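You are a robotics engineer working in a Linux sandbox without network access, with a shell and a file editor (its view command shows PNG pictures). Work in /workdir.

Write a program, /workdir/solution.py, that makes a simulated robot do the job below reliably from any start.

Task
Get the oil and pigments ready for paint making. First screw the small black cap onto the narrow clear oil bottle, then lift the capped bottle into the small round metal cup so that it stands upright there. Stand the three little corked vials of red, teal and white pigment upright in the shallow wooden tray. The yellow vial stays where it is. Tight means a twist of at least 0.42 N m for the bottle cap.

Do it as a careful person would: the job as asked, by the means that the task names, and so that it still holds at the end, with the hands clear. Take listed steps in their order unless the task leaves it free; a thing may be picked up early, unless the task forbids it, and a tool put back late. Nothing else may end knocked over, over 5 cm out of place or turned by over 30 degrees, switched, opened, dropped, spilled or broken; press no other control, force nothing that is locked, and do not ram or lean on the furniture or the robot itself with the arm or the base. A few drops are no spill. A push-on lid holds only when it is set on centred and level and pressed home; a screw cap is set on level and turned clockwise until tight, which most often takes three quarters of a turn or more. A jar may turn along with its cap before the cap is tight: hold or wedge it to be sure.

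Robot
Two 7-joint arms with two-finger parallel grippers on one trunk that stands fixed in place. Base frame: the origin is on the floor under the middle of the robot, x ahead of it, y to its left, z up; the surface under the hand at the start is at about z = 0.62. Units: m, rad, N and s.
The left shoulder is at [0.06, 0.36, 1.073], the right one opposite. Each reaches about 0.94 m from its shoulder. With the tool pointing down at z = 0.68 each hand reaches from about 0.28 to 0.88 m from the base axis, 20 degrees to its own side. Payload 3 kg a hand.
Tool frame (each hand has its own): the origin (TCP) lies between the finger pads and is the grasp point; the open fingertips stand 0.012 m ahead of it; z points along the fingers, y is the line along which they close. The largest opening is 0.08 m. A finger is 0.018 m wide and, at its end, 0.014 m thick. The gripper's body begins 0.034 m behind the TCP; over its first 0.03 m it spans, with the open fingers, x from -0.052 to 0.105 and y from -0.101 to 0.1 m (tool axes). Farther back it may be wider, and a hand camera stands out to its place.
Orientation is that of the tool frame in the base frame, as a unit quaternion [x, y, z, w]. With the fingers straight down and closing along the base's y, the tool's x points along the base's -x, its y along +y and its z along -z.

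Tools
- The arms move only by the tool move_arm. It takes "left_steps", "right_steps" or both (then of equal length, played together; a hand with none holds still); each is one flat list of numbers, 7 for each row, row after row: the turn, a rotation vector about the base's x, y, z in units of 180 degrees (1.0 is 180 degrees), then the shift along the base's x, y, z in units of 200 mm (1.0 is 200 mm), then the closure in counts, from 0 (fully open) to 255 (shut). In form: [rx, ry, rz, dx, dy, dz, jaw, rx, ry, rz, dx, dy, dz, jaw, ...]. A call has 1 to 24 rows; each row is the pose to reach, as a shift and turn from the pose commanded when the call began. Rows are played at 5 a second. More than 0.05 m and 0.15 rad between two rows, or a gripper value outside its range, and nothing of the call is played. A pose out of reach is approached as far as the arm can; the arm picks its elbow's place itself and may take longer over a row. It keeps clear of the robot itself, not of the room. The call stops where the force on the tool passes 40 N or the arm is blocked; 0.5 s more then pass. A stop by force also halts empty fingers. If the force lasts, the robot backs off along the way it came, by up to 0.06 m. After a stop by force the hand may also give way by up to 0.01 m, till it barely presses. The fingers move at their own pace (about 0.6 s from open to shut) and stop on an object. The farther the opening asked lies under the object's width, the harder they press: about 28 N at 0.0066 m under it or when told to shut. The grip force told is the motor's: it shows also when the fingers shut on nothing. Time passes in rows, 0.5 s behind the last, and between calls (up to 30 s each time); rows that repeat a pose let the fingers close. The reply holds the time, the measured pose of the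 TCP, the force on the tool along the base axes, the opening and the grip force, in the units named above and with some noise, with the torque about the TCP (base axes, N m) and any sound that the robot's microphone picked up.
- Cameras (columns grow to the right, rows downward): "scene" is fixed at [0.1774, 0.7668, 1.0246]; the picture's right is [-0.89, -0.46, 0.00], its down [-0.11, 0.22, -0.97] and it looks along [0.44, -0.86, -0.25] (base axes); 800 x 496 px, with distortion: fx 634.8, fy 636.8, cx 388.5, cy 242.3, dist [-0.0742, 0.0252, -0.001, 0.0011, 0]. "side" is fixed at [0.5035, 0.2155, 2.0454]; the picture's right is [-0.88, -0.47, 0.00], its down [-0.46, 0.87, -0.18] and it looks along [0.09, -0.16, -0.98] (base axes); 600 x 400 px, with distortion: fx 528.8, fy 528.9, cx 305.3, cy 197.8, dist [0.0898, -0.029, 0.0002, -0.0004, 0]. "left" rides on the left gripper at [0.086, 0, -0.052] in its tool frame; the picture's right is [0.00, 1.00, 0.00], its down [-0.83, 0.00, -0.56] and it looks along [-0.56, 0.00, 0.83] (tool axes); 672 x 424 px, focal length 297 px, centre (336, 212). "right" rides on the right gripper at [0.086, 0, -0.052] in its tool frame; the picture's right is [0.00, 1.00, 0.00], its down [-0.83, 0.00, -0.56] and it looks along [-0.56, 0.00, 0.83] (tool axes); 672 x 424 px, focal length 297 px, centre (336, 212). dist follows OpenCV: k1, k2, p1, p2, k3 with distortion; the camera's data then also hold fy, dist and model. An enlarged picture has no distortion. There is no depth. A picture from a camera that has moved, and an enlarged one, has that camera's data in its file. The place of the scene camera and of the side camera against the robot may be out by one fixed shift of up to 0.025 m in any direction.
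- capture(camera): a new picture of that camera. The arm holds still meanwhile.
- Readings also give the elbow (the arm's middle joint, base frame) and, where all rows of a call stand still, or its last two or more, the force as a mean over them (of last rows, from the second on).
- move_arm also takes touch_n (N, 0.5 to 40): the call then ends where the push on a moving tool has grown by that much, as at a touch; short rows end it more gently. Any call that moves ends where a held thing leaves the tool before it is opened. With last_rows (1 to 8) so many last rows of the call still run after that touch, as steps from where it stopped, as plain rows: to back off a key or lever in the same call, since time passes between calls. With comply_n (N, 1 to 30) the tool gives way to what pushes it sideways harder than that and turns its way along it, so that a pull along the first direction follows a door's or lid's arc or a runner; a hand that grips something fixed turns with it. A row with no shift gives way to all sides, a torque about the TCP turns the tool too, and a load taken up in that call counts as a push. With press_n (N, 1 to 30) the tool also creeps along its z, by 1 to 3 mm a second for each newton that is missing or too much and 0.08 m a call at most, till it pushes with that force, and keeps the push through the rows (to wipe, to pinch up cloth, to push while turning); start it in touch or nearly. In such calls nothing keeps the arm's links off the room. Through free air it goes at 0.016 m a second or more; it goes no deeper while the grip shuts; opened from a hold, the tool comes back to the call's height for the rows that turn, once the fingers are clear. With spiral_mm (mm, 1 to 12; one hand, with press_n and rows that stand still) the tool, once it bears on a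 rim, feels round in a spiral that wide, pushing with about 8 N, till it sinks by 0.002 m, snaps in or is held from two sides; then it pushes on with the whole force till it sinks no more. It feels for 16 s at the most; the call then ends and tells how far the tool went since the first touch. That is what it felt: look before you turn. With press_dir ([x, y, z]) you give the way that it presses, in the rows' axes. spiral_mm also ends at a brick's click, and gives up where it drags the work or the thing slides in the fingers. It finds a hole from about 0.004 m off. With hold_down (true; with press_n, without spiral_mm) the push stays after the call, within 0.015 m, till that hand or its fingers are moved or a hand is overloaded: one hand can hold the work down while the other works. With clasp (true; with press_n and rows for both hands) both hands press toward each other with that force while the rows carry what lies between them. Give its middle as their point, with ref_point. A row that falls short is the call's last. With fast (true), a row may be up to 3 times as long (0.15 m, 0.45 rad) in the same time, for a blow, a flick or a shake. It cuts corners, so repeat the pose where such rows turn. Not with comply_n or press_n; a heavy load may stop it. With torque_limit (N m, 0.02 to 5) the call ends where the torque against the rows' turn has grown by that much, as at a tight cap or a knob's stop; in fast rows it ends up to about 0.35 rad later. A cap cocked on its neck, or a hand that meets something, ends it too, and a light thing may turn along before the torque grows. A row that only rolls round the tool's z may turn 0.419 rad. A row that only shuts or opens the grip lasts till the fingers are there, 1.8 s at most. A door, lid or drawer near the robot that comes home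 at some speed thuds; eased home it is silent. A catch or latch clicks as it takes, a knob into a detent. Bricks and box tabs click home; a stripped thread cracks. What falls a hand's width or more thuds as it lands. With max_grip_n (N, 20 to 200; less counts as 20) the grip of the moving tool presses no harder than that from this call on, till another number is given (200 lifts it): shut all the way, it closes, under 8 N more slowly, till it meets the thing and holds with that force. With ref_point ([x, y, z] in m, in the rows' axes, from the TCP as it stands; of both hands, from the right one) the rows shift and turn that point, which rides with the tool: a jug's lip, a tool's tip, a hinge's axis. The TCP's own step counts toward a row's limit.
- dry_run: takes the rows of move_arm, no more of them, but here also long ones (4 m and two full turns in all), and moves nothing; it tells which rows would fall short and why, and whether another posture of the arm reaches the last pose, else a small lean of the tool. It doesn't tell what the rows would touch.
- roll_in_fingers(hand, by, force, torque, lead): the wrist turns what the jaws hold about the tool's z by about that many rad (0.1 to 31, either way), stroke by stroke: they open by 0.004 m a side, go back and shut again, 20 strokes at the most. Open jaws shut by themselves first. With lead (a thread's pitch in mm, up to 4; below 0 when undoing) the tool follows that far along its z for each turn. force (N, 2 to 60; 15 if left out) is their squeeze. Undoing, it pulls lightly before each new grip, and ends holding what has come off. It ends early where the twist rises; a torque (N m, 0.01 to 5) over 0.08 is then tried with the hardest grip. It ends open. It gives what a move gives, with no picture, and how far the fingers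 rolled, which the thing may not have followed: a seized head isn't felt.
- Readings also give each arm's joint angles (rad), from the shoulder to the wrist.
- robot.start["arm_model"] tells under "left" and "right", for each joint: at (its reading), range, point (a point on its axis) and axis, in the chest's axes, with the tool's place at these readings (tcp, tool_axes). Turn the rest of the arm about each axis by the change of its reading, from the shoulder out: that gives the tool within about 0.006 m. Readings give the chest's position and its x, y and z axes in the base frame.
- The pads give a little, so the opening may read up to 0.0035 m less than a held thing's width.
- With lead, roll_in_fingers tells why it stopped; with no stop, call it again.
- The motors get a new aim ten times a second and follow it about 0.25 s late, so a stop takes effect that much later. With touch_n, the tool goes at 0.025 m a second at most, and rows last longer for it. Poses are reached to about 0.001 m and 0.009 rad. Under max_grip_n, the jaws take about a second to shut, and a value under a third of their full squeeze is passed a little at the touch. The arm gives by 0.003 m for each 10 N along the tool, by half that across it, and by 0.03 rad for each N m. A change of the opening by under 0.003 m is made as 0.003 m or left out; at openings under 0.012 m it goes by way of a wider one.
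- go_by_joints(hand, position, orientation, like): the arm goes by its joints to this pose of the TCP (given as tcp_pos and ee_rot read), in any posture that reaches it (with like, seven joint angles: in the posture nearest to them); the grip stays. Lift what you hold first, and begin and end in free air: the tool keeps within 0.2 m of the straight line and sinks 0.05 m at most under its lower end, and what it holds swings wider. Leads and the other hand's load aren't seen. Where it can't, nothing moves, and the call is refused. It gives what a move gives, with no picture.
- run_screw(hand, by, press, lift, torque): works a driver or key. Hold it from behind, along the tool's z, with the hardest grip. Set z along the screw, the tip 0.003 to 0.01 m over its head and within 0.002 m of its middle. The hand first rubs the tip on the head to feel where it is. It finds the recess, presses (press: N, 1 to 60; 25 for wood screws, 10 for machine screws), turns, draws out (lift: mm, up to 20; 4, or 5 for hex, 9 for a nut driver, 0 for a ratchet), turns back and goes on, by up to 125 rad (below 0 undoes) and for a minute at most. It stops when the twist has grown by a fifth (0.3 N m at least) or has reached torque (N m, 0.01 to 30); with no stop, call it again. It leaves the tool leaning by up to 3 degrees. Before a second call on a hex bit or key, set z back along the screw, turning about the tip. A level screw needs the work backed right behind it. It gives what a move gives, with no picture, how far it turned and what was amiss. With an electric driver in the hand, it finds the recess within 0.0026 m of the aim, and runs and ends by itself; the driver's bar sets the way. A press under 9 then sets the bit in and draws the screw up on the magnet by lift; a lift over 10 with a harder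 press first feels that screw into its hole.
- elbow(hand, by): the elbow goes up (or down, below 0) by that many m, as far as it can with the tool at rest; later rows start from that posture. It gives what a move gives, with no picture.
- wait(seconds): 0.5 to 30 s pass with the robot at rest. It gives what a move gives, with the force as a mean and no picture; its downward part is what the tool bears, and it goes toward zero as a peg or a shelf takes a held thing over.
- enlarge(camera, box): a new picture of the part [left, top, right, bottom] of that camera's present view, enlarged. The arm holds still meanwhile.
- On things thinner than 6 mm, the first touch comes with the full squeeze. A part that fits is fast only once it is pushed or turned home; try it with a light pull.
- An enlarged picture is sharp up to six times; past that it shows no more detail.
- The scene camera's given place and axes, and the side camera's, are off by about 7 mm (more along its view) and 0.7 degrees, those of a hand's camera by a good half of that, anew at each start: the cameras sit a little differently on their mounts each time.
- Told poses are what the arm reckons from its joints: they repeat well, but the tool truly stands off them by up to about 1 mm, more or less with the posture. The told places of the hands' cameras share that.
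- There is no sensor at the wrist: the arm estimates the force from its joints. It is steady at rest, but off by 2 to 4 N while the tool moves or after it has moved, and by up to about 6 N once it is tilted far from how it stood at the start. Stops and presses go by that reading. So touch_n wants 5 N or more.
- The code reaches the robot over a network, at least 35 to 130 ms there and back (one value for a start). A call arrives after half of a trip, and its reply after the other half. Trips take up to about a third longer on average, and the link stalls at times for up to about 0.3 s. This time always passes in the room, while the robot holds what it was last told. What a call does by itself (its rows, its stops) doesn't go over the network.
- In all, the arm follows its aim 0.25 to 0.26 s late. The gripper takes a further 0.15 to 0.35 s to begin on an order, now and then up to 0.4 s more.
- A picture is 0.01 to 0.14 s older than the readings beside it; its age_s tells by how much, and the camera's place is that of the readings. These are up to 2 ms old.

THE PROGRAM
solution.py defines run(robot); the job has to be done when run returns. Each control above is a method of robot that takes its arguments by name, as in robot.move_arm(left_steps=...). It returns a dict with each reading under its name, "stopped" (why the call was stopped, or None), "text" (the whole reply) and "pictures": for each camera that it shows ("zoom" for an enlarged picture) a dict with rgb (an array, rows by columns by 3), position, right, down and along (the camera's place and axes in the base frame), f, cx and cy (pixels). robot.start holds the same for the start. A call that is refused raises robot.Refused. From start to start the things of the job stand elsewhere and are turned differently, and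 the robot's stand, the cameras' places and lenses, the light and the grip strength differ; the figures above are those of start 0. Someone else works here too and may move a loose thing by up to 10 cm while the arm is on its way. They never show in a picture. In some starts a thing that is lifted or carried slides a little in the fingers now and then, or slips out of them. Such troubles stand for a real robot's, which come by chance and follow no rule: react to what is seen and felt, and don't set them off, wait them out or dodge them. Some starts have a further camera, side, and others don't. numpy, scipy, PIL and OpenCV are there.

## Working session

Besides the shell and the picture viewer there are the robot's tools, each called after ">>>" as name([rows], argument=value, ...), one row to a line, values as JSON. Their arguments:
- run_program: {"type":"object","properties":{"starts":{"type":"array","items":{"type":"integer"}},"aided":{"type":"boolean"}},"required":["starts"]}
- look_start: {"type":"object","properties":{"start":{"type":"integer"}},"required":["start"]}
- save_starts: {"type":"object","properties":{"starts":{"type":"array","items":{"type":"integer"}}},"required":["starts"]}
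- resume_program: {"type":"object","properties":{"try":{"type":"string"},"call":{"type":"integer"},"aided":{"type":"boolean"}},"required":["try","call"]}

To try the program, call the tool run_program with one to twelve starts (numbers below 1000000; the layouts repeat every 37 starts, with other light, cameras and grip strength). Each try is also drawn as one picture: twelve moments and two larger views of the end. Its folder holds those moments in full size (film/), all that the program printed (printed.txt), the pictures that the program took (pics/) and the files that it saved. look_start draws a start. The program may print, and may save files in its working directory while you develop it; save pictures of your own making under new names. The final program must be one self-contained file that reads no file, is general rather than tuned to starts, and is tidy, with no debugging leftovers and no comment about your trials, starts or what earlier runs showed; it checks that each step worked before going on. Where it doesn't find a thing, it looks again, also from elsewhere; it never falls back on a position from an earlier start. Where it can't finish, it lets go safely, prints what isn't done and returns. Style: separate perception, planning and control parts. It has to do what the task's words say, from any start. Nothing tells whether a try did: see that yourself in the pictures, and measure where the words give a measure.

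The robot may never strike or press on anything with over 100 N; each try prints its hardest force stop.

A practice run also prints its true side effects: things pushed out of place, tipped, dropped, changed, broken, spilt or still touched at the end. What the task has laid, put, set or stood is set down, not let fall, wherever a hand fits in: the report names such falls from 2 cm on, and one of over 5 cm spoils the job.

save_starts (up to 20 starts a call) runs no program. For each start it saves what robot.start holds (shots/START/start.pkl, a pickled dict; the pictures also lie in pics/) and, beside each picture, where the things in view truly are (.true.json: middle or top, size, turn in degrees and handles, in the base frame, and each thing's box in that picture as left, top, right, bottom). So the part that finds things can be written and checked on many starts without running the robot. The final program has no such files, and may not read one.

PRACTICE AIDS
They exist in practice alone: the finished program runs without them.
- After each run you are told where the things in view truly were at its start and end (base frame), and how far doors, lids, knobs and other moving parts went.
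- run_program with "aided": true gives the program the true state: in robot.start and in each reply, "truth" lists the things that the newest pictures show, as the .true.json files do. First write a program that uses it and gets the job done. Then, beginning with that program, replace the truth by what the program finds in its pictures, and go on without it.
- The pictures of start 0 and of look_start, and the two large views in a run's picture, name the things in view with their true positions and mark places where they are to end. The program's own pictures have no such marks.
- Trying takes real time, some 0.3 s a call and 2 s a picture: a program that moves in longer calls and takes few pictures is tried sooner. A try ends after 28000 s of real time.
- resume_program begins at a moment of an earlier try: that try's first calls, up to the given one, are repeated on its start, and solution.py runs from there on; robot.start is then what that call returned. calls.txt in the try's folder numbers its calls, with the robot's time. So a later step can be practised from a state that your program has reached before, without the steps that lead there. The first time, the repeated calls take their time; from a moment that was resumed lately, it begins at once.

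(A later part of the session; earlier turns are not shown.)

```bash
cd /workdir && cat parts/0_common.py && cat parts/3_control.py | head -420
```

```text
"""Cap the oil bottle, stand it in the metal cup, and stand three pigment vials in the tray.

The file has four parts: what the things look like and measure, perception (hand cameras),
planning (kinematics, clearances, grips and routes) and control (moves, checks and the job).
"""
import heapq
from collections import Counter
from dataclasses import dataclass, field, replace
from functools import partial
from itertools import combinations, islice, product

import cv2
import numpy as np
from scipy.spatial.transform import Rotation

# ======================================================================================
# The things and the bench
# ======================================================================================

HANDS = ("left", "right")
OTHER = {"left": "right", "right": "left"}
SIDE = {"left": 1.0, "right": -1.0}
UP = np.array([0.0, 0.0, 1.0])
BENCH_Z = 0.62

VIALS = ("red", "teal", "white")
TRAY_HALF = np.array([0.0825, 0.0675])
TRAY_HEIGHT, TRAY_WALL, TRAY_FLOOR = 0.03, 0.008, 0.005
CUP_FLOOR = 0.008
NECK_TOP, RING_HEIGHT, BODY_HEIGHT = 0.168, 0.1512, 0.07
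SEATED, PITCH = 0.009, 0.004
FAN_FOOT, FAN_HEAD, FAN_HEAD_HEIGHT, FAN_HEAD_AHEAD = 0.1, 0.14, 0.265, 0.025


@dataclass(frozen=True, eq=False)
class Shape:
    """A round thing as a stack of (radius, bottom, top), where the fingers take it, and how low it is carried.

    A bottle is carried so high that, should it slip, it stands free of the fingers and is not dragged over.
    """
    stack: tuple
    grip_height: float = 0.0
    grip_width: float = 0.0
    carry_height: float = 0.016

    @property
    def radius(self):
        return self.stack[0][0]

    @property
    def height(self):
        return self.stack[-1][2]


VIAL = Shape(((0.012, 0.0, 0.045), (0.0093, 0.045, 0.057)), 0.035, 0.024)
CAP = Shape(((0.017, 0.0, 0.016),), 0.014, 0.034)
CUP = Shape(((0.04, 0.0, 0.06),))
OPEN_BOTTLE = Shape(((0.032, 0.0, 0.115), (0.026, 0.115, 0.135), (0.017, 0.135, NECK_TOP)), 0.161, 0.028, 0.03)
CAPPED_BOTTLE = Shape(OPEN_BOTTLE.stack[:2] + ((0.017, 0.135, 0.172),), 0.164, 0.034, 0.03)
TRAY = Shape(((float(np.hypot(*TRAY_HALF)), 0.0, TRAY_HEIGHT),))
SHAPES = dict(tray=TRAY, cup=CUP, bottle=OPEN_BOTTLE, red=VIAL, teal=VIAL, yellow=VIAL, white=VIAL, cap=CAP)


@dataclass
class Thing:
    """A loose thing: pos is the middle of its foot, the third column of rot is its axis."""
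    name: str
    shape: Shape
    pos: np.ndarray
    rot: np.ndarray = field(default_factory=lambda: np.eye(3))

    @property
    def axis(self):
        return self.rot[:, 2]

    @property
    def upright(self):
        return self.axis[2] > 0.9

    @property
    def lying(self):
        return abs(self.axis[2]) < 0.7

    @property
    def middle(self):
        return self.pos + self.axis * self.shape.height / 2

    @property
    def grip_point(self):
        return self.pos + self.axis * min(self.shape.grip_height, np.inf if self.upright else BODY_HEIGHT)

    @property
    def grip_width(self):
        return self.shape.grip_width if self.upright else 2 * self.shape.radius

    def sole(self, up=UP):
        """The point under the thing's middle that is level with its lowest point."""
        return self.middle - up * (abs(self.axis @ up) * self.shape.height / 2 + norm(np.cross(self.axis, up)) * self.shape.radius)

    def turned(self, rotation):
        return replace(self, pos=self.middle + rotation @ (self.pos - self.middle), rot=rotation @ self.rot)

    def local(self, points):
        return (points - self.pos) @ self.rot

    def seen_from(self, pos, rot):
        """The thing in the frame of a tool at that pose."""
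        return replace(self, pos=(self.pos - pos) @ rot, rot=rot.T @ self.rot)

    def carried_to(self, pos, rot):
        """The thing, given in the tool's frame, with the tool at that pose."""
        return replace(self, pos=pos + rot @ self.pos, rot=rot @ self.rot)


@dataclass
class Bench:
    """The bench top's corners, the fan's foot, and the footprints of whatever else stands on it."""
    low: np.ndarray
    high: np.ndarray
    fan: np.ndarray = None
    clutter: tuple = ()

    def holds(self, points, margin):
        return ((points[..., :2] >= self.low + margin) & (points[..., :2] <= self.high - margin)).all(-1)


class Trouble(Exception):
    """A step did not go as planned; the job looks again and starts that step anew."""


class Impasse(Trouble):
    """A step can't be begun as things are."""


def norm(v):
    return np.linalg.norm(v, axis=-1)


def unit(v):
    return v / np.maximum(norm(v), 1e-12)[..., None]


def ramp(value, low, high):
    return np.clip((value - low) / (high - low), 0, 1)


def turn(vector):
    """Rotation matrices from rotation vectors of any batch shape."""
    vector = np.asarray(vector, float)
    return Rotation.from_rotvec(vector.reshape(-1, 3)).as_matrix().reshape(vector.shape + (3,))


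def turn_between(start, end):
    """Rotation vectors, in base axes, that take the orientations start to end."""
    delta = end @ np.swapaxes(start, -1, -2)
    return Rotation.from_matrix(delta.reshape(-1, 3, 3)).as_rotvec().reshape(delta.shape[:-1])


def yawed(angle):
    return turn(np.multiply.outer(angle, UP))


def aligning(axis, target=UP):
    """The smallest rotation that lays axis along target."""
    return turn(unit(np.cross(axis, target)) * np.arccos(np.clip(axis @ target, -1, 1)))


def tool_rotation(heading, tilt):
    """Fingers down and closing across heading, then swung toward heading by tilt.

    The camera is on the low side of the hand for a positive tilt, on the high side for a negative one.
    """
    return yawed(heading) @ turn(np.multiply.outer(tilt, [0.0, -1.0, 0.0])) @ np.diag([-1.0, 1.0, -1.0])
# ======================================================================================
# Control: moves
# ======================================================================================

class Hands:
    """The robot's two arms: their readings, and moves given as poses in the base frame."""

    def __init__(self, robot):
        self.robot, self.readings = robot, robot.start
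        self.arms = {hand: Arm(robot.start, hand) for hand in HANDS}
        self.jaw = dict.fromkeys(HANDS, WIDEST)
        self.aim = {hand: self.pose(hand) for hand in HANDS}

    def read(self, hand, what):
        return np.array(self.readings[f"{hand}_{what}"], float)

    def pose(self, hand):
        return self.read(hand, "tcp_pos"), Rotation.from_quat(self.read(hand, "ee_rot")).as_matrix()

    def joints(self, hand):
        return self.read(hand, "joint angles")

    def opening(self, hand):
        return float(self.read(hand, "opening"))

    def balls(self, hand):
        return self.arms[hand].balls(self.joints(hand), self.opening(hand))

    def play(self, hand, turns, shifts, **options):
        """One call of move_arm. Returns why it stopped, or None."""
        counts = np.clip(255 * (1 - self.jaw[hand] / WIDEST), 0, 255)
        rows = np.c_[np.divide(turns, np.pi), np.divide(shifts, 0.2), np.full(len(turns), counts)]
        self.readings = self.robot.move_arm(**{f"{hand}_steps": rows.ravel().tolist()}, **options)
        pos, rot = self.aim[hand]
        off_course = self.readings["stopped"] or "press_n" in options or "out of reach" in self.readings["text"]
        self.aim[hand] = self.pose(hand) if off_course else (pos + shifts[-1], turn(turns[-1]) @ rot)
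        return self.readings["stopped"]

    def stay(self, hand, rows, **options):
        return self.play(hand, np.zeros((rows, 3)), np.zeros((rows, 3)), **options)

    def follow(self, hand, positions, rotations, step=0.025, **options):
        """Go through the poses in rows of at most step. Returns why the move stopped, or None."""
        pos, rot = self.aim[hand]
        positions, rotations = np.vstack([pos, positions]), np.concatenate([rot[None], rotations])
        turns = turn_between(rotations[:-1], rotations[1:])
        rows = np.maximum(norm(np.diff(positions, axis=0)) / step, norm(turns) / min(0.14, 5 * step + 0.02)) + 1e-6
        marks = np.r_[0, np.cumsum(rows)]
        at = np.interp(np.linspace(0, marks[-1], int(np.ceil(marks[-1])) + 1)[1:], marks, np.arange(len(marks)))
        leg = np.minimum(at.astype(int), len(rows) - 1)
        share = (at - leg)[:, None]
        path = positions[leg] + share * (positions[leg + 1] - positions[leg])
        facing = turn(share * turns[leg]) @ rotations[leg]
        for first in range(0, len(path), 24):
            part = slice(first, first + 24)
            pos, rot = self.aim[hand]
            if norm(path[first] - pos) > 0.05 or norm(turn_between(rot, facing[first])) > 0.15:
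                return "the way is out of reach"
            stopped = self.play(hand, turn_between(rot, facing[part]), path[part] - pos, **options)
            if stopped:
                return stopped
        return None

    def move(self, hand, pos, rot=None, step=0.025, **options):
        return self.follow(hand, pos[None], (self.aim[hand][1] if rot is None else rot)[None], step, **options)

    def settle(self, hand, pos, rot, tolerance):
        """Close the last small gap to a pose in free air, aiming past it by what the arm lags."""
        for _ in range(2):
            (at, facing), (aim_pos, aim_rot) = self.pose(hand), self.aim[hand]
            if norm((pos - at)[:2]) < tolerance and norm(pos - at) < 2 * tolerance and norm(turn_between(facing, rot)) < 0.012:
                return
            if norm(pos - aim_pos) < tolerance / 2:
                expect_free(self.move(hand, aim_pos + 0.7 * (pos - at), rot, 0.01))
            else:
                expect_free(self.move(hand, pos, rot, 0.01))
        if norm(pos - self.pose(hand)[0]) > 0.004:
            raise Trouble(f"the {hand} hand does not reach its place")

    def set_opening(self, hand, width):
        self.jaw[hand] = width
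        self.stay(hand, 1)

    def go(self, hand, postures):
        """Go by the joints through the postures, in stretches short enough to keep to the planned line."""
        for posture in postures:
            start = self.joints(hand)
            for joints in np.linspace(start, posture, 2 + int(np.abs(posture - start)[:6].max() / 1.2))[1:]:
                expect_free(self.go_stretch(hand, joints))

    def go_stretch(self, hand, joints):
        """Where the robot refuses a move by the joints, the tool feels its way along the same line in rows."""
        pos, rot = self.arms[hand].pose(joints)
        try:
            self.readings = self.robot.go_by_joints(hand=hand, position=pos.tolist(), like=joints.tolist(),
                                                    orientation=Rotation.from_matrix(rot).as_quat().tolist())
        except self.robot.Refused:
            return self.follow(hand, *self.arms[hand].pose(np.linspace(self.joints(hand), joints, 13)[1:]), touch_n=15)
        self.aim[hand] = self.pose(hand) if self.readings["stopped"] else (pos, rot)
        return self.readings["stopped"]

    def twist(self, hand):
        """The torque about the vertical between that hand and the other, as both of them feel it."""
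        return (self.read(hand, "ft_torque")[2] - self.read(OTHER[hand], "ft_torque")[2]) / 2


def expect_free(stopped):
    if stopped:
        raise Trouble(f"a move was stopped: {stopped}")


# ======================================================================================
# Control: skills
# ======================================================================================

class Worker:
    """Looks, picks, carries and screws, checking each step."""
    SURVEY = ((0.55, 0.08, 1.03, 45, -15), (0.52, 0.18, 0.93, -15, 0), (0.55, 0.12, 1.05, -70, -15))
    NEARBY = 0.15
    TIGHT = 0.42

    def __init__(self, robot):
        self.robot, self.hands, self.eyes = robot, Hands(robot), Eyes()
        self.loads = dict.fromkeys(HANDS)
        self.ways_out = {hand: [] for hand in HANDS}
        self.tried, self.missing = [], set()
        self.latest, self.screwed = HANDS[0], False

    @property
    def things(self):
        return self.eyes.things

    def carried(self):
        return {load.held.name for load in self.loads.values() if load}

    def load_now(self, hand):
        return self.loads[hand].held.carried_to(*self.hands.pose(hand))

    def unload(self, hand):
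        """From now on the hand carries nothing, and what it carried has to be sought."""
        self.eyes.dropped(self.load_now(hand))
        self.loads[hand] = None

    # ---- looking

    def view(self, hand, picture=None):
        hands, other = self.hands, OTHER[hand]
        picture = picture or self.robot.capture(camera=hand)["pictures"][hand]
        other_arm = np.vstack([hands.balls(other), screen_balls([self.load_now(other)] if self.loads[other] else [])])
        return self.eyes.tune(View(hand, picture, hands.pose(hand), hands.opening(hand), other_arm,
                                   self.loads[hand] and self.load_now(hand)))

    def survey(self):
        """Picture the bench from high up with both hands, and find everything on it."""
        views = [self.view(hand, self.robot.start["pictures"].get(hand)) for hand in HANDS]
        rests = {hand: arm.pose(arm.rest) for hand, arm in self.hands.arms.items()}
        self.hands.move(HANDS[1], *rests[HANDS[1]], step=0.045)
        for hand in HANDS:
            for pos, rot in [viewpoint(hand, *place) for place in self.SURVEY] + [rests[hand]]:
                self.hands.move(hand, pos, rot, 0.045)
                views.append(self.view(hand))
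        self.eyes.survey(views)

    def look(self, hand, name, insist=False):
        """Look afresh with that hand's camera, and with the other's if the named thing doesn't show or one is lost.

        Returns whether anything has been moved.
        """
        views, seen, skip, before = [], {None}, self.carried() | self.missing, dict(self.things)
        for camera in (hand, OTHER[hand]):
            views.append(self.view(camera))
            seen |= self.eyes.update(views[-1], skip) | self.eyes.search(views, skip, self.NEARBY)
            if self.loads[camera]:
                self.loads[camera].held = self.eyes.measure_load(views[-1]).seen_from(*self.hands.pose(camera))
            if name in seen and self.eyes.lost <= skip:
                break
        if insist and name not in seen:
            self.eyes.lost.add(name)
        if name in self.eyes.lost:
            raise Trouble(f"the {name} is not to be seen where it was")
        return any(norm(self.things[name].middle - thing.middle) > 0.015 for name, thing in before.items())

    def overview(self):
        """Look over the bench from more and more places, until each thing has shown or the places are used up."""
        self.rest_both()
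        views, unseen = [], set(self.eyes.shapes)
        for hand, *pose in [(hand,) for hand in HANDS] + plan_viewpoints():
            if pose:
                self.rest(OTHER[hand])
                joints, reached = self.hands.arms[hand].natural(*pose)
                way = reached and plan_transit(self.space(hand), joints)
                if not way:
                    continue
                self.hands.go(hand, way)
            views.append(self.view(hand))
            unseen -= self.eyes.update(views[-1], ())
            if len(views) > 4:
                self.eyes.lost |= unseen
            unseen = unseen - self.eyes.search(views, (), np.inf if len(views) > 3 else self.NEARBY) | self.eyes.lost
            if not unseen:
                break
        self.missing = set(self.eyes.lost)

    def find(self, *names):
        """The named things, after a new look over the bench if anything has got lost."""
        if self.eyes.lost - self.missing:
            self.overview()
        for name in self.eyes.lost.intersection(names):
            raise Impasse(f"the {name} is nowhere to be found")
        return [self.things[name] for name in names]

    # ---- getting about

    def space(self, hand, other_at_rest=False):
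        hands, other = self.hands, self.hands.arms[OTHER[hand]]
        balls = other.balls(other.rest, WIDEST) if other_at_rest else hands.balls(OTHER[hand])
        things = [thing for name, thing in self.things.items() if name not in self.carried()]
        return Space(hands.arms[hand], hands.joints(hand), self.eyes.bench, things, balls, self.tried)

    def spaces(self):
        return [self.space(hand, other_at_rest=True) for hand in HANDS]

    def transit(self, hand, joints):
        way = plan_transit(self.space(hand), joints, self.hands.opening(hand))
        if way is None:
            raise Trouble(f"no free way for the {hand} arm")
        self.hands.go(hand, way)

    def rest(self, hand):
        if np.abs(self.hands.joints(hand) - self.hands.arms[hand].rest).max() > 0.3:
            self.transit(hand, self.hands.arms[hand].rest)

    def rest_both(self):
        """The arm that came last goes back first, unless the other is in its way."""
        self.attempt(self.rest, self.latest)
        self.rest(OTHER[self.latest])
        self.rest(self.latest)

    def move_in(self, hand, pos, rot, step, touch):
        """A guarded move toward something, remembered so that the hand can leave the same way."""
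        self.ways_out[hand].append(self.hands.aim[hand][0])
        return self.hands.move(hand, pos, rot, step, touch_n=touch)

    def back_out(self, hand):
        while self.ways_out[hand]:
            expect_free(self.hands.move(hand, self.ways_out[hand].pop(), step=0.015))

    def let_go(self, hand):
        if self.hands.jaw[hand] == 0:
            self.hands.set_opening(hand, self.hands.opening(hand) + RELEASE_PLAY + 0.002)
        self.loads[hand] = None
        self.back_out(hand)

    # ---- picking and placing

    def approach(self, grasp, name, stations):
        """Come to a grasp by way of the stations, following the thing with the camera."""
        hand, hands, planned = grasp.hand, self.hands, self.things[name]
        self.latest = hand
        self.transit(hand, grasp.postures[-1])
        hands.jaw[hand], pos = grasp.opening, grasp.pos
        for k, station in enumerate(stations):
            if k and self.move_in(hand, pos + station, grasp.rot, 0.006, 10):
                raise Trouble(f"the hand touched something on the way to the {name}")
            if self.look(hand, name, insist=not k):
                raise Trouble("something has been moved")
            pos = grasp.pos + self.things[name].grip_point - planned.grip_point
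            if norm(pos - grasp.pos) > 0.008 or norm(self.things[name].axis - planned.axis) > 0.15:
                raise Trouble(f"the {name} is not where it was")
            hands.settle(hand, pos + station, grasp.rot, 0.003 if station.any() else 0.0008)

    def close_on(self, hand, name, width):
        hands = self.hands
        hands.set_opening(hand, 0.0)
        if not -0.008 < hands.opening(hand) - width < 0.003:
            raise Trouble(f"the fingers did not close on the {name} as expected")

    def pick(self, grasp):
        name, width = grasp.load.held.name, grasp.load.width
        self.tried.append(grasp)
        self.approach(grasp, name, (RISE[-1], np.zeros(3)))
        self.close_on(grasp.hand, name, width)
        self.tried.pop()
        self.loads[grasp.hand] = replace(grasp.load)
        self.ways_out[grasp.hand].clear()

    def check_grip(self, hand, stopped=None):
        if "left the tool" in str(self.hands.readings["stopped"]):
            self.hands.stay(hand, 3)
        if self.hands.opening(hand) < self.loads[hand].width / 2:
            name = self.loads[hand].held.name
            self.unload(hand)
            raise Trouble(f"the {name} slipped out of the fingers")
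        expect_free(stopped)

    def carry(self, hand, planner, target=None):
        """Carry the load to above its place, following the target with the camera. Returns the place."""
        hands = self.hands
        for _ in range(4):
            here = Grasp(hand, *hands.aim[hand], hands.joints(hand)[None], 0.0, self.loads[hand])
            plan = planner(self.space(hand), [here])
            if not plan:
                raise Trouble(f"no free way for the {here.load.held.name}")
            route, foot = lowered(self.space(hand), *plan), plan[1].foot
            anchor = target and self.things[target].local(foot)
            self.check_grip(hand, hands.move(hand, route.pos[0], route.rot[0], 0.015))
            far = int(np.sum(norm((route.pos - route.pos[-1])[:, :2]) > 0.12))
            parts = [slice(far), slice(far, None)] if target and far > 4 else [slice(None)]
            sole = here.load.sole
            for part in parts:
                if norm(here.load.sole - sole) > 0.007:
                    raise Trouble(f"the {here.load.held.name} has slid in the fingers")
                self.check_grip(hand, hands.follow(hand, route.pos[part], route.rot[part], 0.02))
                changed = self.look(hand, target)
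                if target:
                    foot = self.things[target].pos + self.things[target].rot @ anchor
                if changed or norm(foot - route.foot) > 0.008:
                    break
            else:
                return foot
        raise Trouble("things keep moving")

    def line_up(self, hand, foot):
        """Bring the load level and exactly over the place. Returns the tool's pose with the load set down."""
        load, (pos, rot) = self.loads[hand], self.hands.aim[hand]
        rot = aligning(rot @ load.up) @ rot
        down = foot - rot @ load.sole
        self.hands.settle(hand, np.r_[down[:2], pos[2]], rot, 0.0006 if load.held.shape is CAP else 0.001)
        self.check_grip(hand)
        return down, rot

    def lower(self, hand, down, rot, beyond):
        """Lower the load until it bears. Returns how far above the pose down that was."""
        hands = self.hands
        self.ways_out[hand].append(np.r_[down[:2], max(hands.pose(hand)[0][2], down[2] + HOVER)])
        stopped = hands.pose(hand)[0][2] > down[2] + 0.012 and hands.move(hand, down + 0.01 * UP, rot, 0.005, touch_n=7)
        self.check_grip(hand)
        if not stopped:
            stopped = hands.move(hand, down - beyond * UP, rot, 0.0015, touch_n=5)
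            self.check_grip(hand)
        return hands.pose(hand)[0][2] - down[2] if stopped else -np.inf

    def set_down(self, hand, foot):
        name = self.loads[hand].held.name
        if not abs(self.lower(hand, *self.line_up(hand, foot), 0.02)) < 0.02:
            raise Trouble(f"the {name} did not come to rest where it should")
        self.eyes.note(self.eyes.rested(self.load_now(hand)), 0.003)
        self.let_go(hand)
        self.look(hand, name, insist=True)

    def transfer(self, grasp, planner, target=None):
        self.rest(OTHER[grasp.hand])
        self.pick(grasp)
        self.set_down(grasp.hand, self.carry(grasp.hand, planner, target))

    def shift(self, grasp, route, heights=BENCH_HEIGHTS):
        """Move a thing to another spot of the bench."""
        self.transfer(grasp, partial(plan_route, goal=Goal(route.foot[None], np.zeros(1), heights)))

    def stand_up(self, *things):
        """Do the next step toward standing one of the fallen things up."""
        for thing in things:
            plan = plan_righting(self.spaces(), thing)
            if plan:
                return self.shift(*plan)
        raise Impasse(f"no way to stand the {things[0].name} up")

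    def deliver(self, things, target, goal_of):
        """Take one of the things to the target, or first to a spot from which that can be done."""
        goal = goal_of()
        plan = plan_delivery(self.spaces(), things, goal)
        if not plan:
            raise Impasse(f"no way to bring the {' or the '.join(thing.name for thing in things)} to the {target}")
        if norm(goal.feet - plan[1].foot).min() > 1e-6:
            return self.shift(*plan)
        known = self.things[target].pos

        def planner(space, grasps):
            unmoved = norm(self.things[target].pos - known) < 0.008
            return unmoved and plan_route(space, grasps, goal) or plan_route(space, grasps, goal_of())

        return self.transfer(plan[0], planner, target)

    def put_aside(self, hand):
        self.back_out(hand)
        thing = self.load_now(hand)
        spots = free_spots(self.eyes.bench, self.space(hand).things, thing, thing.pos, 120)[::3]
        self.set_down(hand, self.carry(hand, partial(plan_route, goal=bench_goal(spots, thing.pos, BENCH_HEIGHTS + (0.2,)))))

    def put_straight_down(self, hand):
        pos, rot = self.hands.aim[hand]
        self.lower(hand, pos + (BENCH_Z - self.load_now(hand).sole()[2]) * UP, rot, 0.015)
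        self.unload(hand)

    def free_hands(self):
        """Set down whatever is carried, on a free spot or else where it is, and let go with both hands."""
        for hand in (self.latest, OTHER[self.latest]):
            for put_down in (self.put_aside, self.put_aside, self.put_straight_down):
                if self.loads[hand]:
                    self.attempt(put_down, hand)
            self.attempt(self.let_go, hand)
            self.attempt(self.rest, hand)

    def attempt(self, action, *arguments):
        """Do something that may go wrong. Returns what went wrong, or None."""
        try:
            action(*arguments)
        except (Trouble, self.robot.Refused) as trouble:
            print("Trouble:", trouble)
            return trouble
        return None

    # ---- the cap

    def hold_bottle(self, hold):
        back = -HOLD_STANDOFF * unit(hold.rot[:, 2] * (1, 1, 0))
        self.approach(hold, "bottle", (back + HOLD_RISE * UP, back, np.zeros(3)))
        self.close_on(hold.hand, "bottle", 2 * OPEN_BOTTLE.radius)
        self.eyes.note(self.things["bottle"], 0.004)
```

```bash
cd /workdir && sed -n 420,600p parts/3_control.py; cat dev/spy.py; cat dev/mksab.py
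```

```text
    def seat_cap(self, hand):
        """Set the carried cap on the neck so that it sinks to the start of the thread."""
        hands = self.hands
        foot = self.carry(hand, lambda space, grasps: plan_cap_route(space, grasps, self.things["bottle"]), "bottle")
        down, rot = self.line_up(hand, foot)
        height = self.lower(hand, down - SEATED * UP, rot, 0.006)
        if height > SEATED / 2:
            hands.stay(hand, 10, press_n=8, spiral_mm=6)
            self.check_grip(hand)
            height = hands.pose(hand)[0][2] - down[2] + SEATED
        if not abs(height) < SEATED / 2:
            raise Trouble("the cap does not sit on the neck")

    def regrip_cap(self, hand, pos, rot):
        """Close the opened fingers on the cap again, from that pose."""
        expect_free(self.hands.move(hand, pos, rot))
        self.close_on(hand, "cap", CAP.grip_width)

    def turn_cap(self, hand, start, limit):
        """Turn the gripped cap clockwise by one stroke, or until it takes the twist limit. Returns whether it does."""
        hands, slack = self.hands, self.hands.twist(hand)
        stiff = hands.play(hand, np.outer(np.linspace(0, -STROKE, 15)[1:], UP), np.zeros((14, 3)),
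                           press_n=4 if self.screwed else 6, torque_limit=0.3)
        for _ in range(12 if stiff else 0):
            if hands.twist(hand) - slack > limit:
                return True
            if turn_between(hands.pose(hand)[1], start)[2] > STROKE + 0.15:
                break
            hands.play(hand, [-0.06 * UP], [np.zeros(3)])
        return False

    def screw_cap(self, hand):
        """Turn the seated cap, stroke by stroke, until it takes well over the twist asked for."""
        hands, load, cap, rot = self.hands, self.loads[hand], self.load_now(hand), self.hands.pose(hand)[1]
        pos, start = cap.grip_point, aligning(-rot[:, 2]) @ rot
        self.unload(hand)
        if norm(pos - hands.pose(hand)[0]) > 0.0015 or norm(turn_between(rot, start)) > 0.03:
            hands.set_opening(hand, CAP.grip_width + RELEASE_PLAY)
            self.regrip_cap(hand, pos, start)
        for _ in range(10):
            if self.turn_cap(hand, start, self.TIGHT + 0.22 if self.screwed else 0.25) and not self.screwed:
                self.loads[hand] = replace(load, held=cap.seen_from(pos, start))
                hands.move(hand, pos, start)
                raise Trouble("the cap sits cocked on the neck")
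            turned, loaded = turn_between(hands.pose(hand)[1], start)[2], hands.twist(hand)
            self.screwed = self.screwed or turned > STROKE / 2
            hands.set_opening(hand, CAP.grip_width + RELEASE_PLAY)
            if loaded - hands.twist(hand) > self.TIGHT + 0.1:
                return self.eyes.capped()
            pos = pos - PITCH * turned / (2 * np.pi) * UP
            self.regrip_cap(hand, pos, start)
        self.screwed = False
        raise Trouble("the cap does not get tight")


# ======================================================================================
# Control: the job
# ======================================================================================

class Job:
    """The task's steps in their order. Each is begun anew, from what is seen, until it is done."""
    PATIENCE, TROUBLE_COST, IMPASSE_COST = 30, 3, 12

    def __init__(self, worker):
        self.worker, self.things = worker, worker.things
        self.bottle_placed = self.checked = False

    def cap_bottle(self):
        worker = self.worker
        bottle, cap = worker.find("bottle", "cap")
        fallen = [thing for thing in (bottle, cap) if not thing.upright]
        if fallen:
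            return worker.stand_up(*fallen)
        worker.screwed = worker.screwed and cap.pos[2] > BENCH_Z + BODY_HEIGHT
        capping = plan_capping(worker.spaces(), bottle, cap)
        move = (not capping or capping.cost > 5 and not self.bottle_placed) and plan_work_spot(worker.spaces(), bottle, cap)
        if move:
            worker.shift(*move, OPEN_BOTTLE_HEIGHTS)
        elif not capping:
            raise Impasse("no way to hold the bottle and reach it with the cap")
        self.bottle_placed = True
        if not move:
            holder, turner = capping.hold.hand, capping.grasp.hand
            worker.rest(turner)
            worker.hold_bottle(capping.hold)
            worker.pick(capping.grasp)
            if not worker.screwed:
                worker.seat_cap(turner)
            worker.screw_cap(turner)
            worker.let_go(turner)
            worker.rest(turner)
            worker.let_go(holder)
        return None

    def bottle_into_cup(self):
        worker = self.worker
        bottle, _ = worker.find("bottle", "cup")
        if self.in_cup():
            return
        if bottle.upright:
            worker.deliver([bottle], "cup", lambda: cup_goal(worker.spaces(), self.things["cup"]))
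        else:
            worker.stand_up(bottle)

    def vial_into_tray(self):
        worker = self.worker
        waiting = [name for name in VIALS if not self.in_tray(name)]
        _, *vials = worker.find("tray", *([name for name in waiting if name not in worker.missing] or waiting))
        vials = [vial for vial in vials if not self.in_tray(vial.name)]
        fallen = [vial for vial in vials if not vial.upright]
        if fallen:
            worker.stand_up(*fallen)
        elif vials:
            worker.deliver(vials, "tray", lambda: tray_goal(worker.spaces(), self.things["tray"], vials))

    def check(self):
        self.worker.overview()
        self.worker.rest_both()
        self.checked = True

    def stands(self, name):
        return name not in self.worker.eyes.lost and self.things[name].upright

    def in_cup(self):
        return self.stands("bottle") and "cup" in self.things and norm((self.things["bottle"].pos - self.things["cup"].pos)[:2]) < 0.02

    def in_tray(self, name):
        return (self.stands(name) and "tray" in self.things
                and (np.abs(self.things["tray"].local(self.things[name].pos)[:2]) < TRAY_HALF - TRAY_WALL).all())

    def open_steps(self):
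        """What is not done yet, in the order of the job, each with the step that does it if there is one."""
        capped, waiting = "cap" not in self.worker.eyes.shapes, [name for name in VIALS if not self.in_tray(name)]
        steps = [(capped, "the cap is not tight on the bottle", self.cap_bottle),
                 (self.in_cup(), "the bottle does not stand in the cup", capped and self.bottle_into_cup),
                 (not waiting, f"vials that do not stand in the tray: {', '.join(waiting)}", self.vial_into_tray),
                 (self.checked, "the hands are not back and the work is not checked", self.check)]
        return {text: step for done, text, step in steps if not done}

    def do(self):
        worker, spent = self.worker, Counter()
        while steps := [(text, step) for text, step in self.open_steps().items() if step and spent[text] < self.PATIENCE]:
            text, step = steps[0]
            self.checked = False
            trouble = worker.attempt(step)
            spent[text] += self.IMPASSE_COST if isinstance(trouble, Impasse) else self.TROUBLE_COST if trouble else 1
            if trouble:
                worker.free_hands()
            if isinstance(trouble, Impasse) and spent[text] < self.PATIENCE:
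                worker.attempt(worker.overview)


def run(robot):
    job = Job(Worker(robot))
    if not job.worker.attempt(job.worker.survey):
        job.do()
    for text in job.open_steps():
        print("Not done:", text)
# ---- dev: records views and calls
import pickle, time, os
LOG=dict(views=[],calls=[])
TRACE=open('trace.txt','w'); _print=print; SPY=[]
START=int(os.getcwd().split('start')[-1]) if 'start' in os.getcwd() else -1
def print(*a,file=None,**k):
    _print('#%d t%.0f'%(len(LOG['calls']),SPY[0].t if SPY else 0),*a,file=TRACE,flush=True,**k)
    if file is None: _print('#%d'%len(LOG['calls']),*a,**k)
class Spy:
    def __init__(s,r): s.r=r; s.start=r.start; s.Refused=r.Refused; s.truth=r.start.get('truth'); s.t=0; s.n=0; LOG['start']={k:v for k,v in r.start.items() if k!='pictures'}; SPY.append(s)
    def __getattr__(s,name):
        def f(**kw):
            w=time.time(); out=getattr(s.r,name)(**kw); s.n+=1; LOG.setdefault('real',[]).append(time.time()-w)
            if out.get('truth') is not None and out.get('pictures'): s.truth=out['truth']
            s.t=out.get('t',s.t)
            LOG['calls'].append((name,kw,{k:v for k,v in out.items() if k!='pictures'})); return out
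        return f
_vinit=View.__init__
def vinit(self,hand,picture,*a): _vinit(self,hand,picture,*a); self.picture=picture
View.__init__=vinit
def _state(things): return {n:(t.pos.copy(),t.rot.copy(),t.shape is CAPPED_BOTTLE) for n,t in things.items()}
_view=Worker.view
def view(self,hand,picture=None):
    v=_view(self,hand,picture); v.truth=self.robot.truth; v.index=len(LOG['views']); pic=dict(v.picture); pic['rgb']=cv2.imencode('.png',pic['rgb'])[1]
    L=v.load
    LOG['views'].append(dict(hand=hand,pic=pic,pose=self.hands.pose(hand),opening=self.hands.opening(hand),other=v.other_arm,load=L and (L.name,L.pos,L.rot),truth=v.truth,t=self.robot.t,call=self.robot.n,
        carried=self.carried(),known=_state(self.things),lost=set(self.eyes.lost)))
    return v
Worker.view=view
_update=Eyes.update
_search=Eyes.search
def update(self,views,skip,*a,f=_update):
    old=dict(self.things); lost=set(self.lost); seen=f(self,views,skip,*a); k=(views if f is _update else views[-1]).index
    if k==9 and f is _search: return seen
    LOG['views'][k].update(after=_state(self.things),seen=set(seen))
    for n in self.lost-lost: print('  v%d lost'%k,n,file=TRACE)
    for n in seen:
        t=self.things[n]
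        if n in lost or norm(t.middle-old[n].middle)>0.004 or t.axis@old[n].axis<0.95: print('  v%d'%k,n,'found' if n in lost else 'moved %.1f'%(1e3*norm(t.middle-old[n].middle)),t.middle.round(3),t.axis.round(2),file=TRACE)
    return seen
Eyes.update=update; Eyes.search=lambda self,*a: update(self,*a,f=_search)
_ml=Eyes.measure_load
def ml(self,v):
    t=_ml(self,v); d=(t.pos-v.load.pos)@v.pose[1]*1e3
    if norm(d)>1.5: print('  v%d slid'%v.index,t.name,d.round(1),'tilt %.0f'%np.degrees(norm(turn_between(t.rot,v.load.rot))),file=TRACE)
    return t
Eyes.measure_load=ml
def _trace(name):
    f=getattr(Worker,name)
    def g(self,*a,**k):
        d=[x if isinstance(x,str) else '%s %s tilt%d %s c%.1f'%(x.load and x.load.held.name,x.hand,round(np.degrees(np.arcsin(-x.rot[2,0]))),x.pos.round(3),x.cost) if isinstance(x,Grasp) else x.round(3) if isinstance(x,np.ndarray) else '' for x in a]
        print(name,*d,file=TRACE); r=f(self,*a,**k)
        if name=='lower': print('   height %.1f'%(r*1e3),file=TRACE)
        return r
    setattr(Worker,name,g)
for _n in('pick','set_down','hold_bottle','overview','stand_up','put_aside','screw_cap'): _trace(_n)
_lower=Worker.lower
def lower(self,*a): r=_lower(self,*a); print('   height %.1f'%(r*1e3),file=TRACE); return r
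Worker.lower=lower
_run=run
def run(robot):
    t=time.time(); s=Spy(robot)
    try: _run(s)
    finally:
        pickle.dump(LOG,open('log.pkl','wb')); print('END views',len(LOG['views']),'sim %.0f real %.0f'%(s.t,time.time()-t))
import sys,subprocess
open('/workdir/dev/sab.py','w').write(open('/workdir/dev/spy.py').read()+'\n'+open('/workdir/dev/sab_part.py').read().replace('__SAB__',sys.argv[1]))
subprocess.run(['python3','/workdir/build.py','sab'])
```

```bash
cd /workdir && cat parts/2_planning.py | sed -n 1,380p
```

```text
# ======================================================================================
# Planning: kinematics and clearances
# ======================================================================================

def hand_balls(opening):
    """Balls (x, y, z, radius) in the tool frame that cover the hand; the first six are the fingers."""
    fingers = [(0.0, side * (opening / 2 + out), z, radius) for side in (-1, 1)
               for out, z, radius in ((0.007, 0.004, 0.0105), (0.009, -0.009, 0.012), (0.013, -0.024, 0.015))]
    palm = [(0.0, y, -0.056, 0.025) for y in np.linspace(-0.083, 0.083, 9)]
    body = [(0.0, y, -0.088, 0.035) for y in np.linspace(-0.072, 0.072, 5)]
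    box = [(-0.044, y, z, 0.012) for y in (-0.014, 0.0, 0.014) for z in (-0.054, -0.074)]
    camera = [(0.096, y, z, 0.012) for y in (-0.006, 0.006) for z in (-0.059, -0.073)]
    camera += [(0.08, 0.0, -0.077, 0.017), (0.055, 0.0, -0.088, 0.017)]
    return np.array(fingers + palm + body + box + camera)


def thing_balls(shape):
    """Balls in a thing's own frame that cover it while it is carried."""
    radius, small = shape.radius, min(0.008, shape.height / 2)
    around = np.linspace(0, 2 * np.pi, 12 if radius > 0.02 else 6, endpoint=False)
    foot = [((radius - small) * np.cos(a), (radius - small) * np.sin(a), small, small) for a in around]
    return np.array(foot + [(0.0, 0.0, z, radius) for z in np.arange(radius, 0.8 * shape.height, radius)])


def placed(balls, pos, rot):
    return pos[..., None, :] + balls[:, :3] @ np.swapaxes(rot, -1, -2)


class Arm:
    """Kinematics of one arm, for many postures at once."""
    STRAIGHT_ELBOW = 0.42
    LIMIT_MARGIN = 0.1

    def __init__(self, start, hand):
        model, chest = start["arm_model"][hand], np.array(start["chest position"])
        self.hand = hand
        self.zero = np.array(model["at"])
        self.low, self.high = np.array(model["range"], float).T
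        self.low[3] = self.STRAIGHT_ELBOW
        self.points = np.array(model["point"]) + chest
        self.axes = unit(np.array(model["axis"], float))
        self.tcp = np.array(model["tcp"]) + chest
        self.tool = Rotation.from_matrix(np.array(model["tool_axes"]).T).as_matrix()
        self.cross = np.cross(np.eye(3), self.axes[:, None])
        self.links, self.link_centres, self.link_radii = map(np.array, zip(*self._link_balls()))
        self.rest = self.natural(np.array([0.42, 0.34 * SIDE[hand], 1.08]), tool_rotation(-0.5 * SIDE[hand], 0.0))[0]

    def _link_balls(self):
        shoulder, upper, elbow, wrist, flange = self.points[[0, 2, 3, 4, 6]]
        fore = self.axes[4] * np.sign(self.axes[4] @ (wrist - elbow))
        along = self.tool[:, 2]
        out = unit(flange - wrist - ((flange - wrist) @ along) * along)
        side, knuckle = np.cross(out, along), wrist + 0.088 * out
        return ([(2, shoulder + (upper - shoulder) * k, 0.075) for k in (0.35, 0.7)]
                + [(3, elbow + self.axes[3] * k, 0.075) for k in (-0.05, 0.05)]
                + [(3, wrist - fore * k, 0.07) for k in (0.37, 0.30)]
                + [(4, wrist - fore * back + side * aside, radius) for back, aside, radius in (
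                    (0.23, 0.0, 0.068), (0.17, 0.045, 0.063), (0.12, 0.085, 0.048), (0.06, 0.09, 0.05),
                    (0.0, 0.08, 0.064))]
                + [(5, wrist, 0.062), (5, knuckle - 0.035 * along, 0.061), (5, knuckle + 0.015 * along, 0.059),
                   (6, knuckle + 0.07 * along, 0.054), (6, knuckle + 0.085 * along + 0.06 * self.tool[:, 1], 0.034)])

    def _frames(self, joints):
        rot, shift = np.eye(3), np.zeros(3)
        rots, shifts = [], []
        for j in range(7):
            angle = (joints[..., j] - self.zero[j])[..., None, None]
            turned = rot @ (np.eye(3) + np.sin(angle) * self.cross[j]
                            + (1 - np.cos(angle)) * (self.cross[j] @ self.cross[j]))
            rot, shift = turned, shift + (rot - turned) @ self.points[j]
            rots.append(rot)
            shifts.append(shift)
        return np.stack(rots, -3), np.stack(shifts, -2)

    def _pose(self, rots, shifts):
        return rots[..., 6, :, :] @ self.tcp + shifts[..., 6, :], rots[..., 6, :, :] @ self.tool

    def pose(self, joints):
        return self._pose(*self._frames(joints))

    def link_balls(self, joints):
        rots, shifts = self._frames(joints)
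        return (rots[..., self.links, :, :] @ self.link_centres[..., None])[..., 0] + shifts[..., self.links, :]

    def balls(self, joints, opening):
        """The whole arm and its hand in one posture, as rows of (x, y, z, radius)."""
        hand = hand_balls(opening)
        return np.vstack([np.c_[self.link_balls(joints), self.link_radii],
                          np.c_[placed(hand, *self.pose(joints)), hand[:, 3]]])

    def solve(self, pos, rot, joints, rounds):
        """Least joint motion toward the poses, as the arm's controller does it: joints and whether they got there."""
        low, high = self.low + self.LIMIT_MARGIN, self.high - self.LIMIT_MARGIN
        for done in range(rounds + 1):
            rots, shifts = self._frames(joints)
            at, facing = self._pose(rots, shifts)
            error = np.concatenate([pos - at, 0.3 * turn_between(facing, rot)], -1)
            if done == rounds or norm(error).max() < 1e-4:
                break
            axes = (rots @ self.axes[..., None])[..., 0]
            points = (rots @ self.points[..., None])[..., 0] + shifts
            columns = np.concatenate([np.cross(axes, at[..., None, :] - points), 0.3 * axes], -1)
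            for _ in range(2):
                normal = np.swapaxes(columns, -1, -2) @ columns + 1e-4 * np.eye(6)
                step = (columns @ np.linalg.solve(normal, error[..., None]))[..., 0]
                columns = columns * ~((joints <= low) & (step < 0) | (joints >= high) & (step > 0))[..., None]
            step *= 0.3 / np.maximum(np.abs(step).max(-1, keepdims=True), 0.3)
            joints = np.clip(joints + step, np.minimum(low, joints), np.maximum(high, joints))
        return joints, norm(error) < 0.001

    def natural(self, pos, rot, twist=0.0):
        """Elbow-up postures for the poses, sought from the given twist of the forearm."""
        toward = pos - 0.2 * rot[..., 2] - self.points[0]
        joints = np.tile([0.0, 0.6, 0.0, 1.7, twist, 0.85, 0.0], pos.shape[:-1] + (1,))
        joints[..., 0] = np.arctan2(toward[..., 1], toward[..., 0]) * np.sign(self.axes[0, 2])
        across = (np.swapaxes(self.pose(joints)[1], -1, -2) @ rot)[..., :2, 1]
        roll = np.arctan2(-across[..., 0], across[..., 1]) * np.sign(self.axes[6] @ self.tool[:, 2])
        middle = (self.low[6] + self.high[6]) / 2
        joints[..., 6] = np.clip((roll - middle + np.pi) % (2 * np.pi) + middle - np.pi, self.low[6], self.high[6])
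        return self.solve(pos, rot, joints, 30)

    def follow(self, joints, pos, rot):
        """Postures along paths of poses (path, step), and which paths can be followed."""
        postures, reached = [], True
        for k in range(pos.shape[1]):
            joints, there = self.solve(pos[:, k], rot[:, k], joints, 4)
            postures.append(joints)
            reached = reached & there
        return np.stack(postures, 1), reached

    def strain(self, joints):
        """Cost of being near a joint's end or near full stretch."""
        room = np.minimum(joints - self.low, self.high - joints)
        return 2 * (np.clip(1 - room / 0.45, 0, None) ** 2).sum(-1)


def box_gap(points, low, high):
    out = np.maximum(np.subtract(low, points), np.subtract(points, high))
    return norm(np.maximum(out, 0)) + np.minimum(out.max(-1), 0)


def cylinder_gap(points, radius, bottom, top):
    flat = np.stack([np.hypot(points[..., 0], points[..., 1]), points[..., 2]], -1)
    return box_gap(flat, (-1.0, bottom), (radius, top))


def thing_gap(thing, points):
    local = thing.local(points)
    if thing.shape is TRAY:
        inner = TRAY_HALF - TRAY_WALL
        return np.maximum(box_gap(local, (*-TRAY_HALF, -1.0), (*TRAY_HALF, TRAY_HEIGHT)),
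                          -box_gap(local, (*-inner, TRAY_FLOOR), (*inner, 1.0)))
    return np.min([cylinder_gap(local, *part) for part in thing.shape.stack], axis=0)


def room_gap(bench, points):
    """Distance to the fixed surroundings. What lies beside and behind the bench counts as solid."""
    x, y, z = np.moveaxis(points, -1, 0)
    inside = np.minimum(bench.high[0] - x, np.minimum(y - bench.low[1], bench.high[1] - y))
    gaps = [np.hypot(np.maximum(inside + 0.06, 0), np.maximum(z - BENCH_Z - 0.33, 0)), inside + 0.19,
            cylinder_gap(points, 0.12, 0.0, 1.3), box_gap(points, (-1.0, -0.4, 0.0), (0.2, 0.4, 0.75))]
    gaps += [box_gap(points, (*low, 0.0), (*high, BENCH_Z + 0.23)) for low, high in bench.clutter]
    if bench.fan is not None:
        local = points - (*bench.fan, BENCH_Z)
        head = np.r_[-FAN_HEAD_AHEAD * unit(bench.fan), FAN_HEAD_HEIGHT]
        gaps += [cylinder_gap(local, FAN_FOOT, 0.0, 0.035), cylinder_gap(local, 0.07, 0.0, FAN_HEAD_HEIGHT),
                 norm(local - head) - FAN_HEAD - 0.01]
    return np.min(gaps, axis=0)


def risk(gap):
    """Cost of passing something at that distance."""
    return np.where(gap < 0, np.inf, 3 * np.clip(1 - gap / 0.025, 0, None) ** 2)


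@dataclass
class Space:
    """What one arm has to keep clear of: the room, the loose things, the other arm and the grasps that failed."""
    arm: Arm
    joints: np.ndarray
    bench: Bench
    things: list
    other_arm: np.ndarray
    tried: tuple = ()

    def without(self, *names):
        return replace(self, things=[thing for thing in self.things if thing.name not in names])

    def gap(self, centres, radii):
        other = self.other_arm
        squares = (centres ** 2).sum(-1)[..., None] - 2 * centres @ other[:, :3].T + (other[:, :3] ** 2).sum(-1)
        gaps = [room_gap(self.bench, centres), (np.sqrt(np.abs(squares)) - other[:, 3]).min(-1)]
        return (np.min(gaps + [thing_gap(thing, centres) for thing in self.things], axis=0) - radii).min(-1)

    def hand_gap(self, pos, rot, opening):
        balls = hand_balls(opening)
        centres = placed(balls, pos, rot)
        over_bench = (centres[..., 6:, 2] - balls[6:, 3]).min(-1) - BENCH_Z
        return np.minimum(self.gap(centres, balls[:, 3]), 2 * over_bench)

    def link_gap(self, joints):
        centres, radii = self.arm.link_balls(joints), self.arm.link_radii
        return np.minimum(self.gap(centres, radii), 2 * ((centres[..., 2] - radii).min(-1) - BENCH_Z))

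    def arm_gap(self, joints, opening):
        return np.minimum(self.link_gap(joints), self.hand_gap(*self.arm.pose(joints), opening))

    def path_cost(self, joints, pos, rot, opening):
        """Cost of following paths of poses from the given postures, and the postures on the way."""
        postures, reached = self.arm.follow(joints, pos, rot)
        gap = np.minimum(self.link_gap(postures), self.hand_gap(pos, rot, opening)).min(1)
        return np.where(reached, risk(gap) + self.arm.strain(postures).max(1), np.inf), postures

    def stand_cost(self, pos, rot, opening, way_out, twist=0.0):
        """Cost of standing at each pose and leaving it by the offsets way_out, and the postures for it."""
        path = pos[:, None] + np.concatenate([np.zeros_like(way_out[..., :1, :]), way_out], -2)
        rots = np.repeat(rot[:, None], path.shape[1], 1)
        cost, postures = np.full(len(pos), np.inf), np.zeros(path.shape[:2] + (7,))
        live = np.flatnonzero(norm(pos - 0.2 * rot[..., 2] - self.arm.points[0]) < 0.85)
        live = live[self.hand_gap(path[live], rots[live], opening).min(1) > 0]
        if len(live):
            joints, reached = self.arm.natural(pos[live], rot[live], twist)
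            live, joints = live[reached], joints[reached]
        if len(live):
            cost[live], postures[live] = self.path_cost(joints, path[live], rots[live], opening)
        return cost, postures


# ======================================================================================
# Planning: grips, routes and places
# ======================================================================================

HEADINGS = np.radians(np.arange(-180, 180, 15.0))
HOVER = 0.075
RISE = np.outer([0.02, 0.045, HOVER], UP)
FINGERTIP = np.array([0.009, 0.0, 0.012])
WIDEST, FINGER_PLAY, RELEASE_PLAY = 0.08, 0.02, 0.01
HOLD_TILT, HOLD_HEIGHT, HOLD_SHORT = np.radians(-88), 0.068, 0.004
HOLD_STANDOFF, HOLD_RISE = 0.055, 0.09
BENCH_HEIGHTS, OPEN_BOTTLE_HEIGHTS = (0.0, 0.045, 0.08), (0.0,)
LIFT_STEPS = 4
STROKE = np.radians(90)


@dataclass
class Grip:
    """How the fingers lie on a thing: the tool's tilt in degrees, and the TCP's offset from the grip point.

    A fallen thing is set down with the tool's tilt changed by swing; endwise takes it by its two ends.
    A width is given where it isn't the usual one, and play is how much wider the fingers come down.
    """
    tilt: float
    higher: float = 0.0
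    short: float = 0.0
    swing: float = 0.0
    width: float = None
    endwise: bool = False
    play: float = FINGER_PLAY

    @property
    def price(self):
        return 1.5 * (self.tilt / 45) ** 2 + 0.3 * (self.tilt != 0) + (self.short / 0.005) ** 2 + 2 * (self.play < FINGER_PLAY)

    def poses(self, points, headings):
        rot = tool_rotation(headings, np.full(len(headings), np.radians(self.tilt)))
        return points + self.higher * UP - self.short * unit(rot[..., 2] * (1, 1, 0)), rot


@dataclass
class Load:
    """A thing in the fingers, in the tool frame. It is set down upright, or else with the tool at set_tilt."""
    held: Thing
    width: float
    set_tilt: float = None

    @property
    def up(self):
        return self.held.axis if self.set_tilt is None else UP @ tool_rotation(0.0, np.radians(self.set_tilt))

    @property
    def sole(self):
        return self.held.sole(self.up)

    def balls(self):
        balls = thing_balls(self.held.shape)
        return np.c_[placed(balls, self.held.pos, self.held.rot), balls[:, 3]]


@dataclass
class Grasp:
    """A tool pose on a thing, the arm's postures from there along its way out, and what the hand then holds."""
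    hand: str
    pos: np.ndarray
    rot: np.ndarray
    postures: np.ndarray
    cost: float
    load: Load = None
    opening: float = WIDEST


@dataclass
class Goal:
    """Places for a thing's foot with their costs, and the heights over the bench at which it may travel."""
    feet: np.ndarray
    costs: np.ndarray
    heights: tuple


@dataclass
class Route:
    """Tool poses from the lift to above the place, and the place of the thing's foot."""
    pos: np.ndarray
    rot: np.ndarray
    foot: np.ndarray
    cost: float


@dataclass
class Capping:
    """One hand's hold on the bottle, and the other hand's grasp on the cap with its place on the neck."""
    hold: Grasp
    grasp: Grasp
    cost: float


def cheapest(costs, count):
    order = np.argsort(costs, axis=None)[:count]
    return order[np.isfinite(costs.ravel()[order])]


def best_of(options, count):
    """The cheapest plan among the first few of the (cost, plan) pairs; or None."""
    return min(islice(options, count), key=lambda option: option[0], default=(np.inf, None))[1]


def grips_for(shape, fingertips=False):
    """The grips with which a thing may be taken, the plainest first."""
    if shape is CAP:
        return [Grip(0)]
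    if shape is VIAL:
        plain = [Grip(0), Grip(15), Grip(-15), Grip(-28, 0.003, 0.002), Grip(-38, 0.005, 0.004), Grip(38, 0.005, 0.004),
                 Grip(-50, 0.005)]
        far = [Grip(tilt, 0.009, 0.007) for tilt in (-38, 38, -47)]
        by_cork = [Grip(tilt, 0.022, short, width=2 * VIAL.stack[1][0]) for short in (0.007, 0.01) for tilt in (-38, 40)]
        return plain + (far + by_cork) * fingertips
    tilts = (0,) * (shape is OPEN_BOTTLE) + (15, -15, 30, -30, 45, -45, 60, -60)
    return [Grip(tilt) for tilt in tilts] + [Grip(-48, 0.002, 0.005), Grip(-48, 0.004, 0.008)]


def righting_grips(shape):
    """The grips with which a fallen thing may be given a quarter turn toward upright."""
    if shape is CAP:
        return [Grip(30, swing=-80), Grip(-48, swing=80)]
    if shape is VIAL:
        return [Grip(30, swing=-90), Grip(20, swing=-82), Grip(-45, swing=85)]
    return [Grip(0, HOLD_SHORT, swing=-90)]


def shifting_grips(thing):
    """The grips with which a fallen thing may be laid elsewhere as it is."""
    tilts = (0, 15, -15, 30, -30, -45)
    across = [Grip(tilt, 0.004 * (thing.grip_width > 0.05)) for tilt in tilts]
    grips = across + [Grip(tilt, width=VIAL.height, endwise=True) for tilt in tilts if thing.shape is VIAL]
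    return grips + [replace(grip, play=0.006) for grip in grips]


def plan_grasps(space, thing, grip):
    """The ways to take a thing with that grip, best first."""
    along = np.arctan2(thing.axis[1], thing.axis[0]) + grip.endwise * np.pi / 2
    along = along + np.array([0, np.pi])[[grip.swing >= 0, grip.swing <= 0]]
    outward, width = thing.pos - space.arm.points[0], grip.width or thing.grip_width
    pos, rot = grip.poses(thing.middle if grip.endwise else thing.grip_point,
                          along if thing.lying else np.r_[HEADINGS, np.arctan2(outward[1], outward[0])])
    pos[:, 2] = np.maximum(pos[:, 2], thing.sole()[2] + np.abs(rot[:, 2]) @ FINGERTIP + 0.0015)
    opening = min(width + grip.play, WIDEST)
    cost, postures = space.without(thing.name).stand_cost(pos, rot, opening, RISE)
    cost = cost + grip.price + 0.03 * postures[:, 0, 6] ** 2
    for grasp in space.tried:
        cost += 2 * (grasp.hand == space.arm.hand) * (norm(pos - grasp.pos) < 0.015) * (norm(turn_between(rot, grasp.rot)) < 0.6)
    set_tilt = grip.tilt + grip.swing if grip.swing or not thing.upright else None
```

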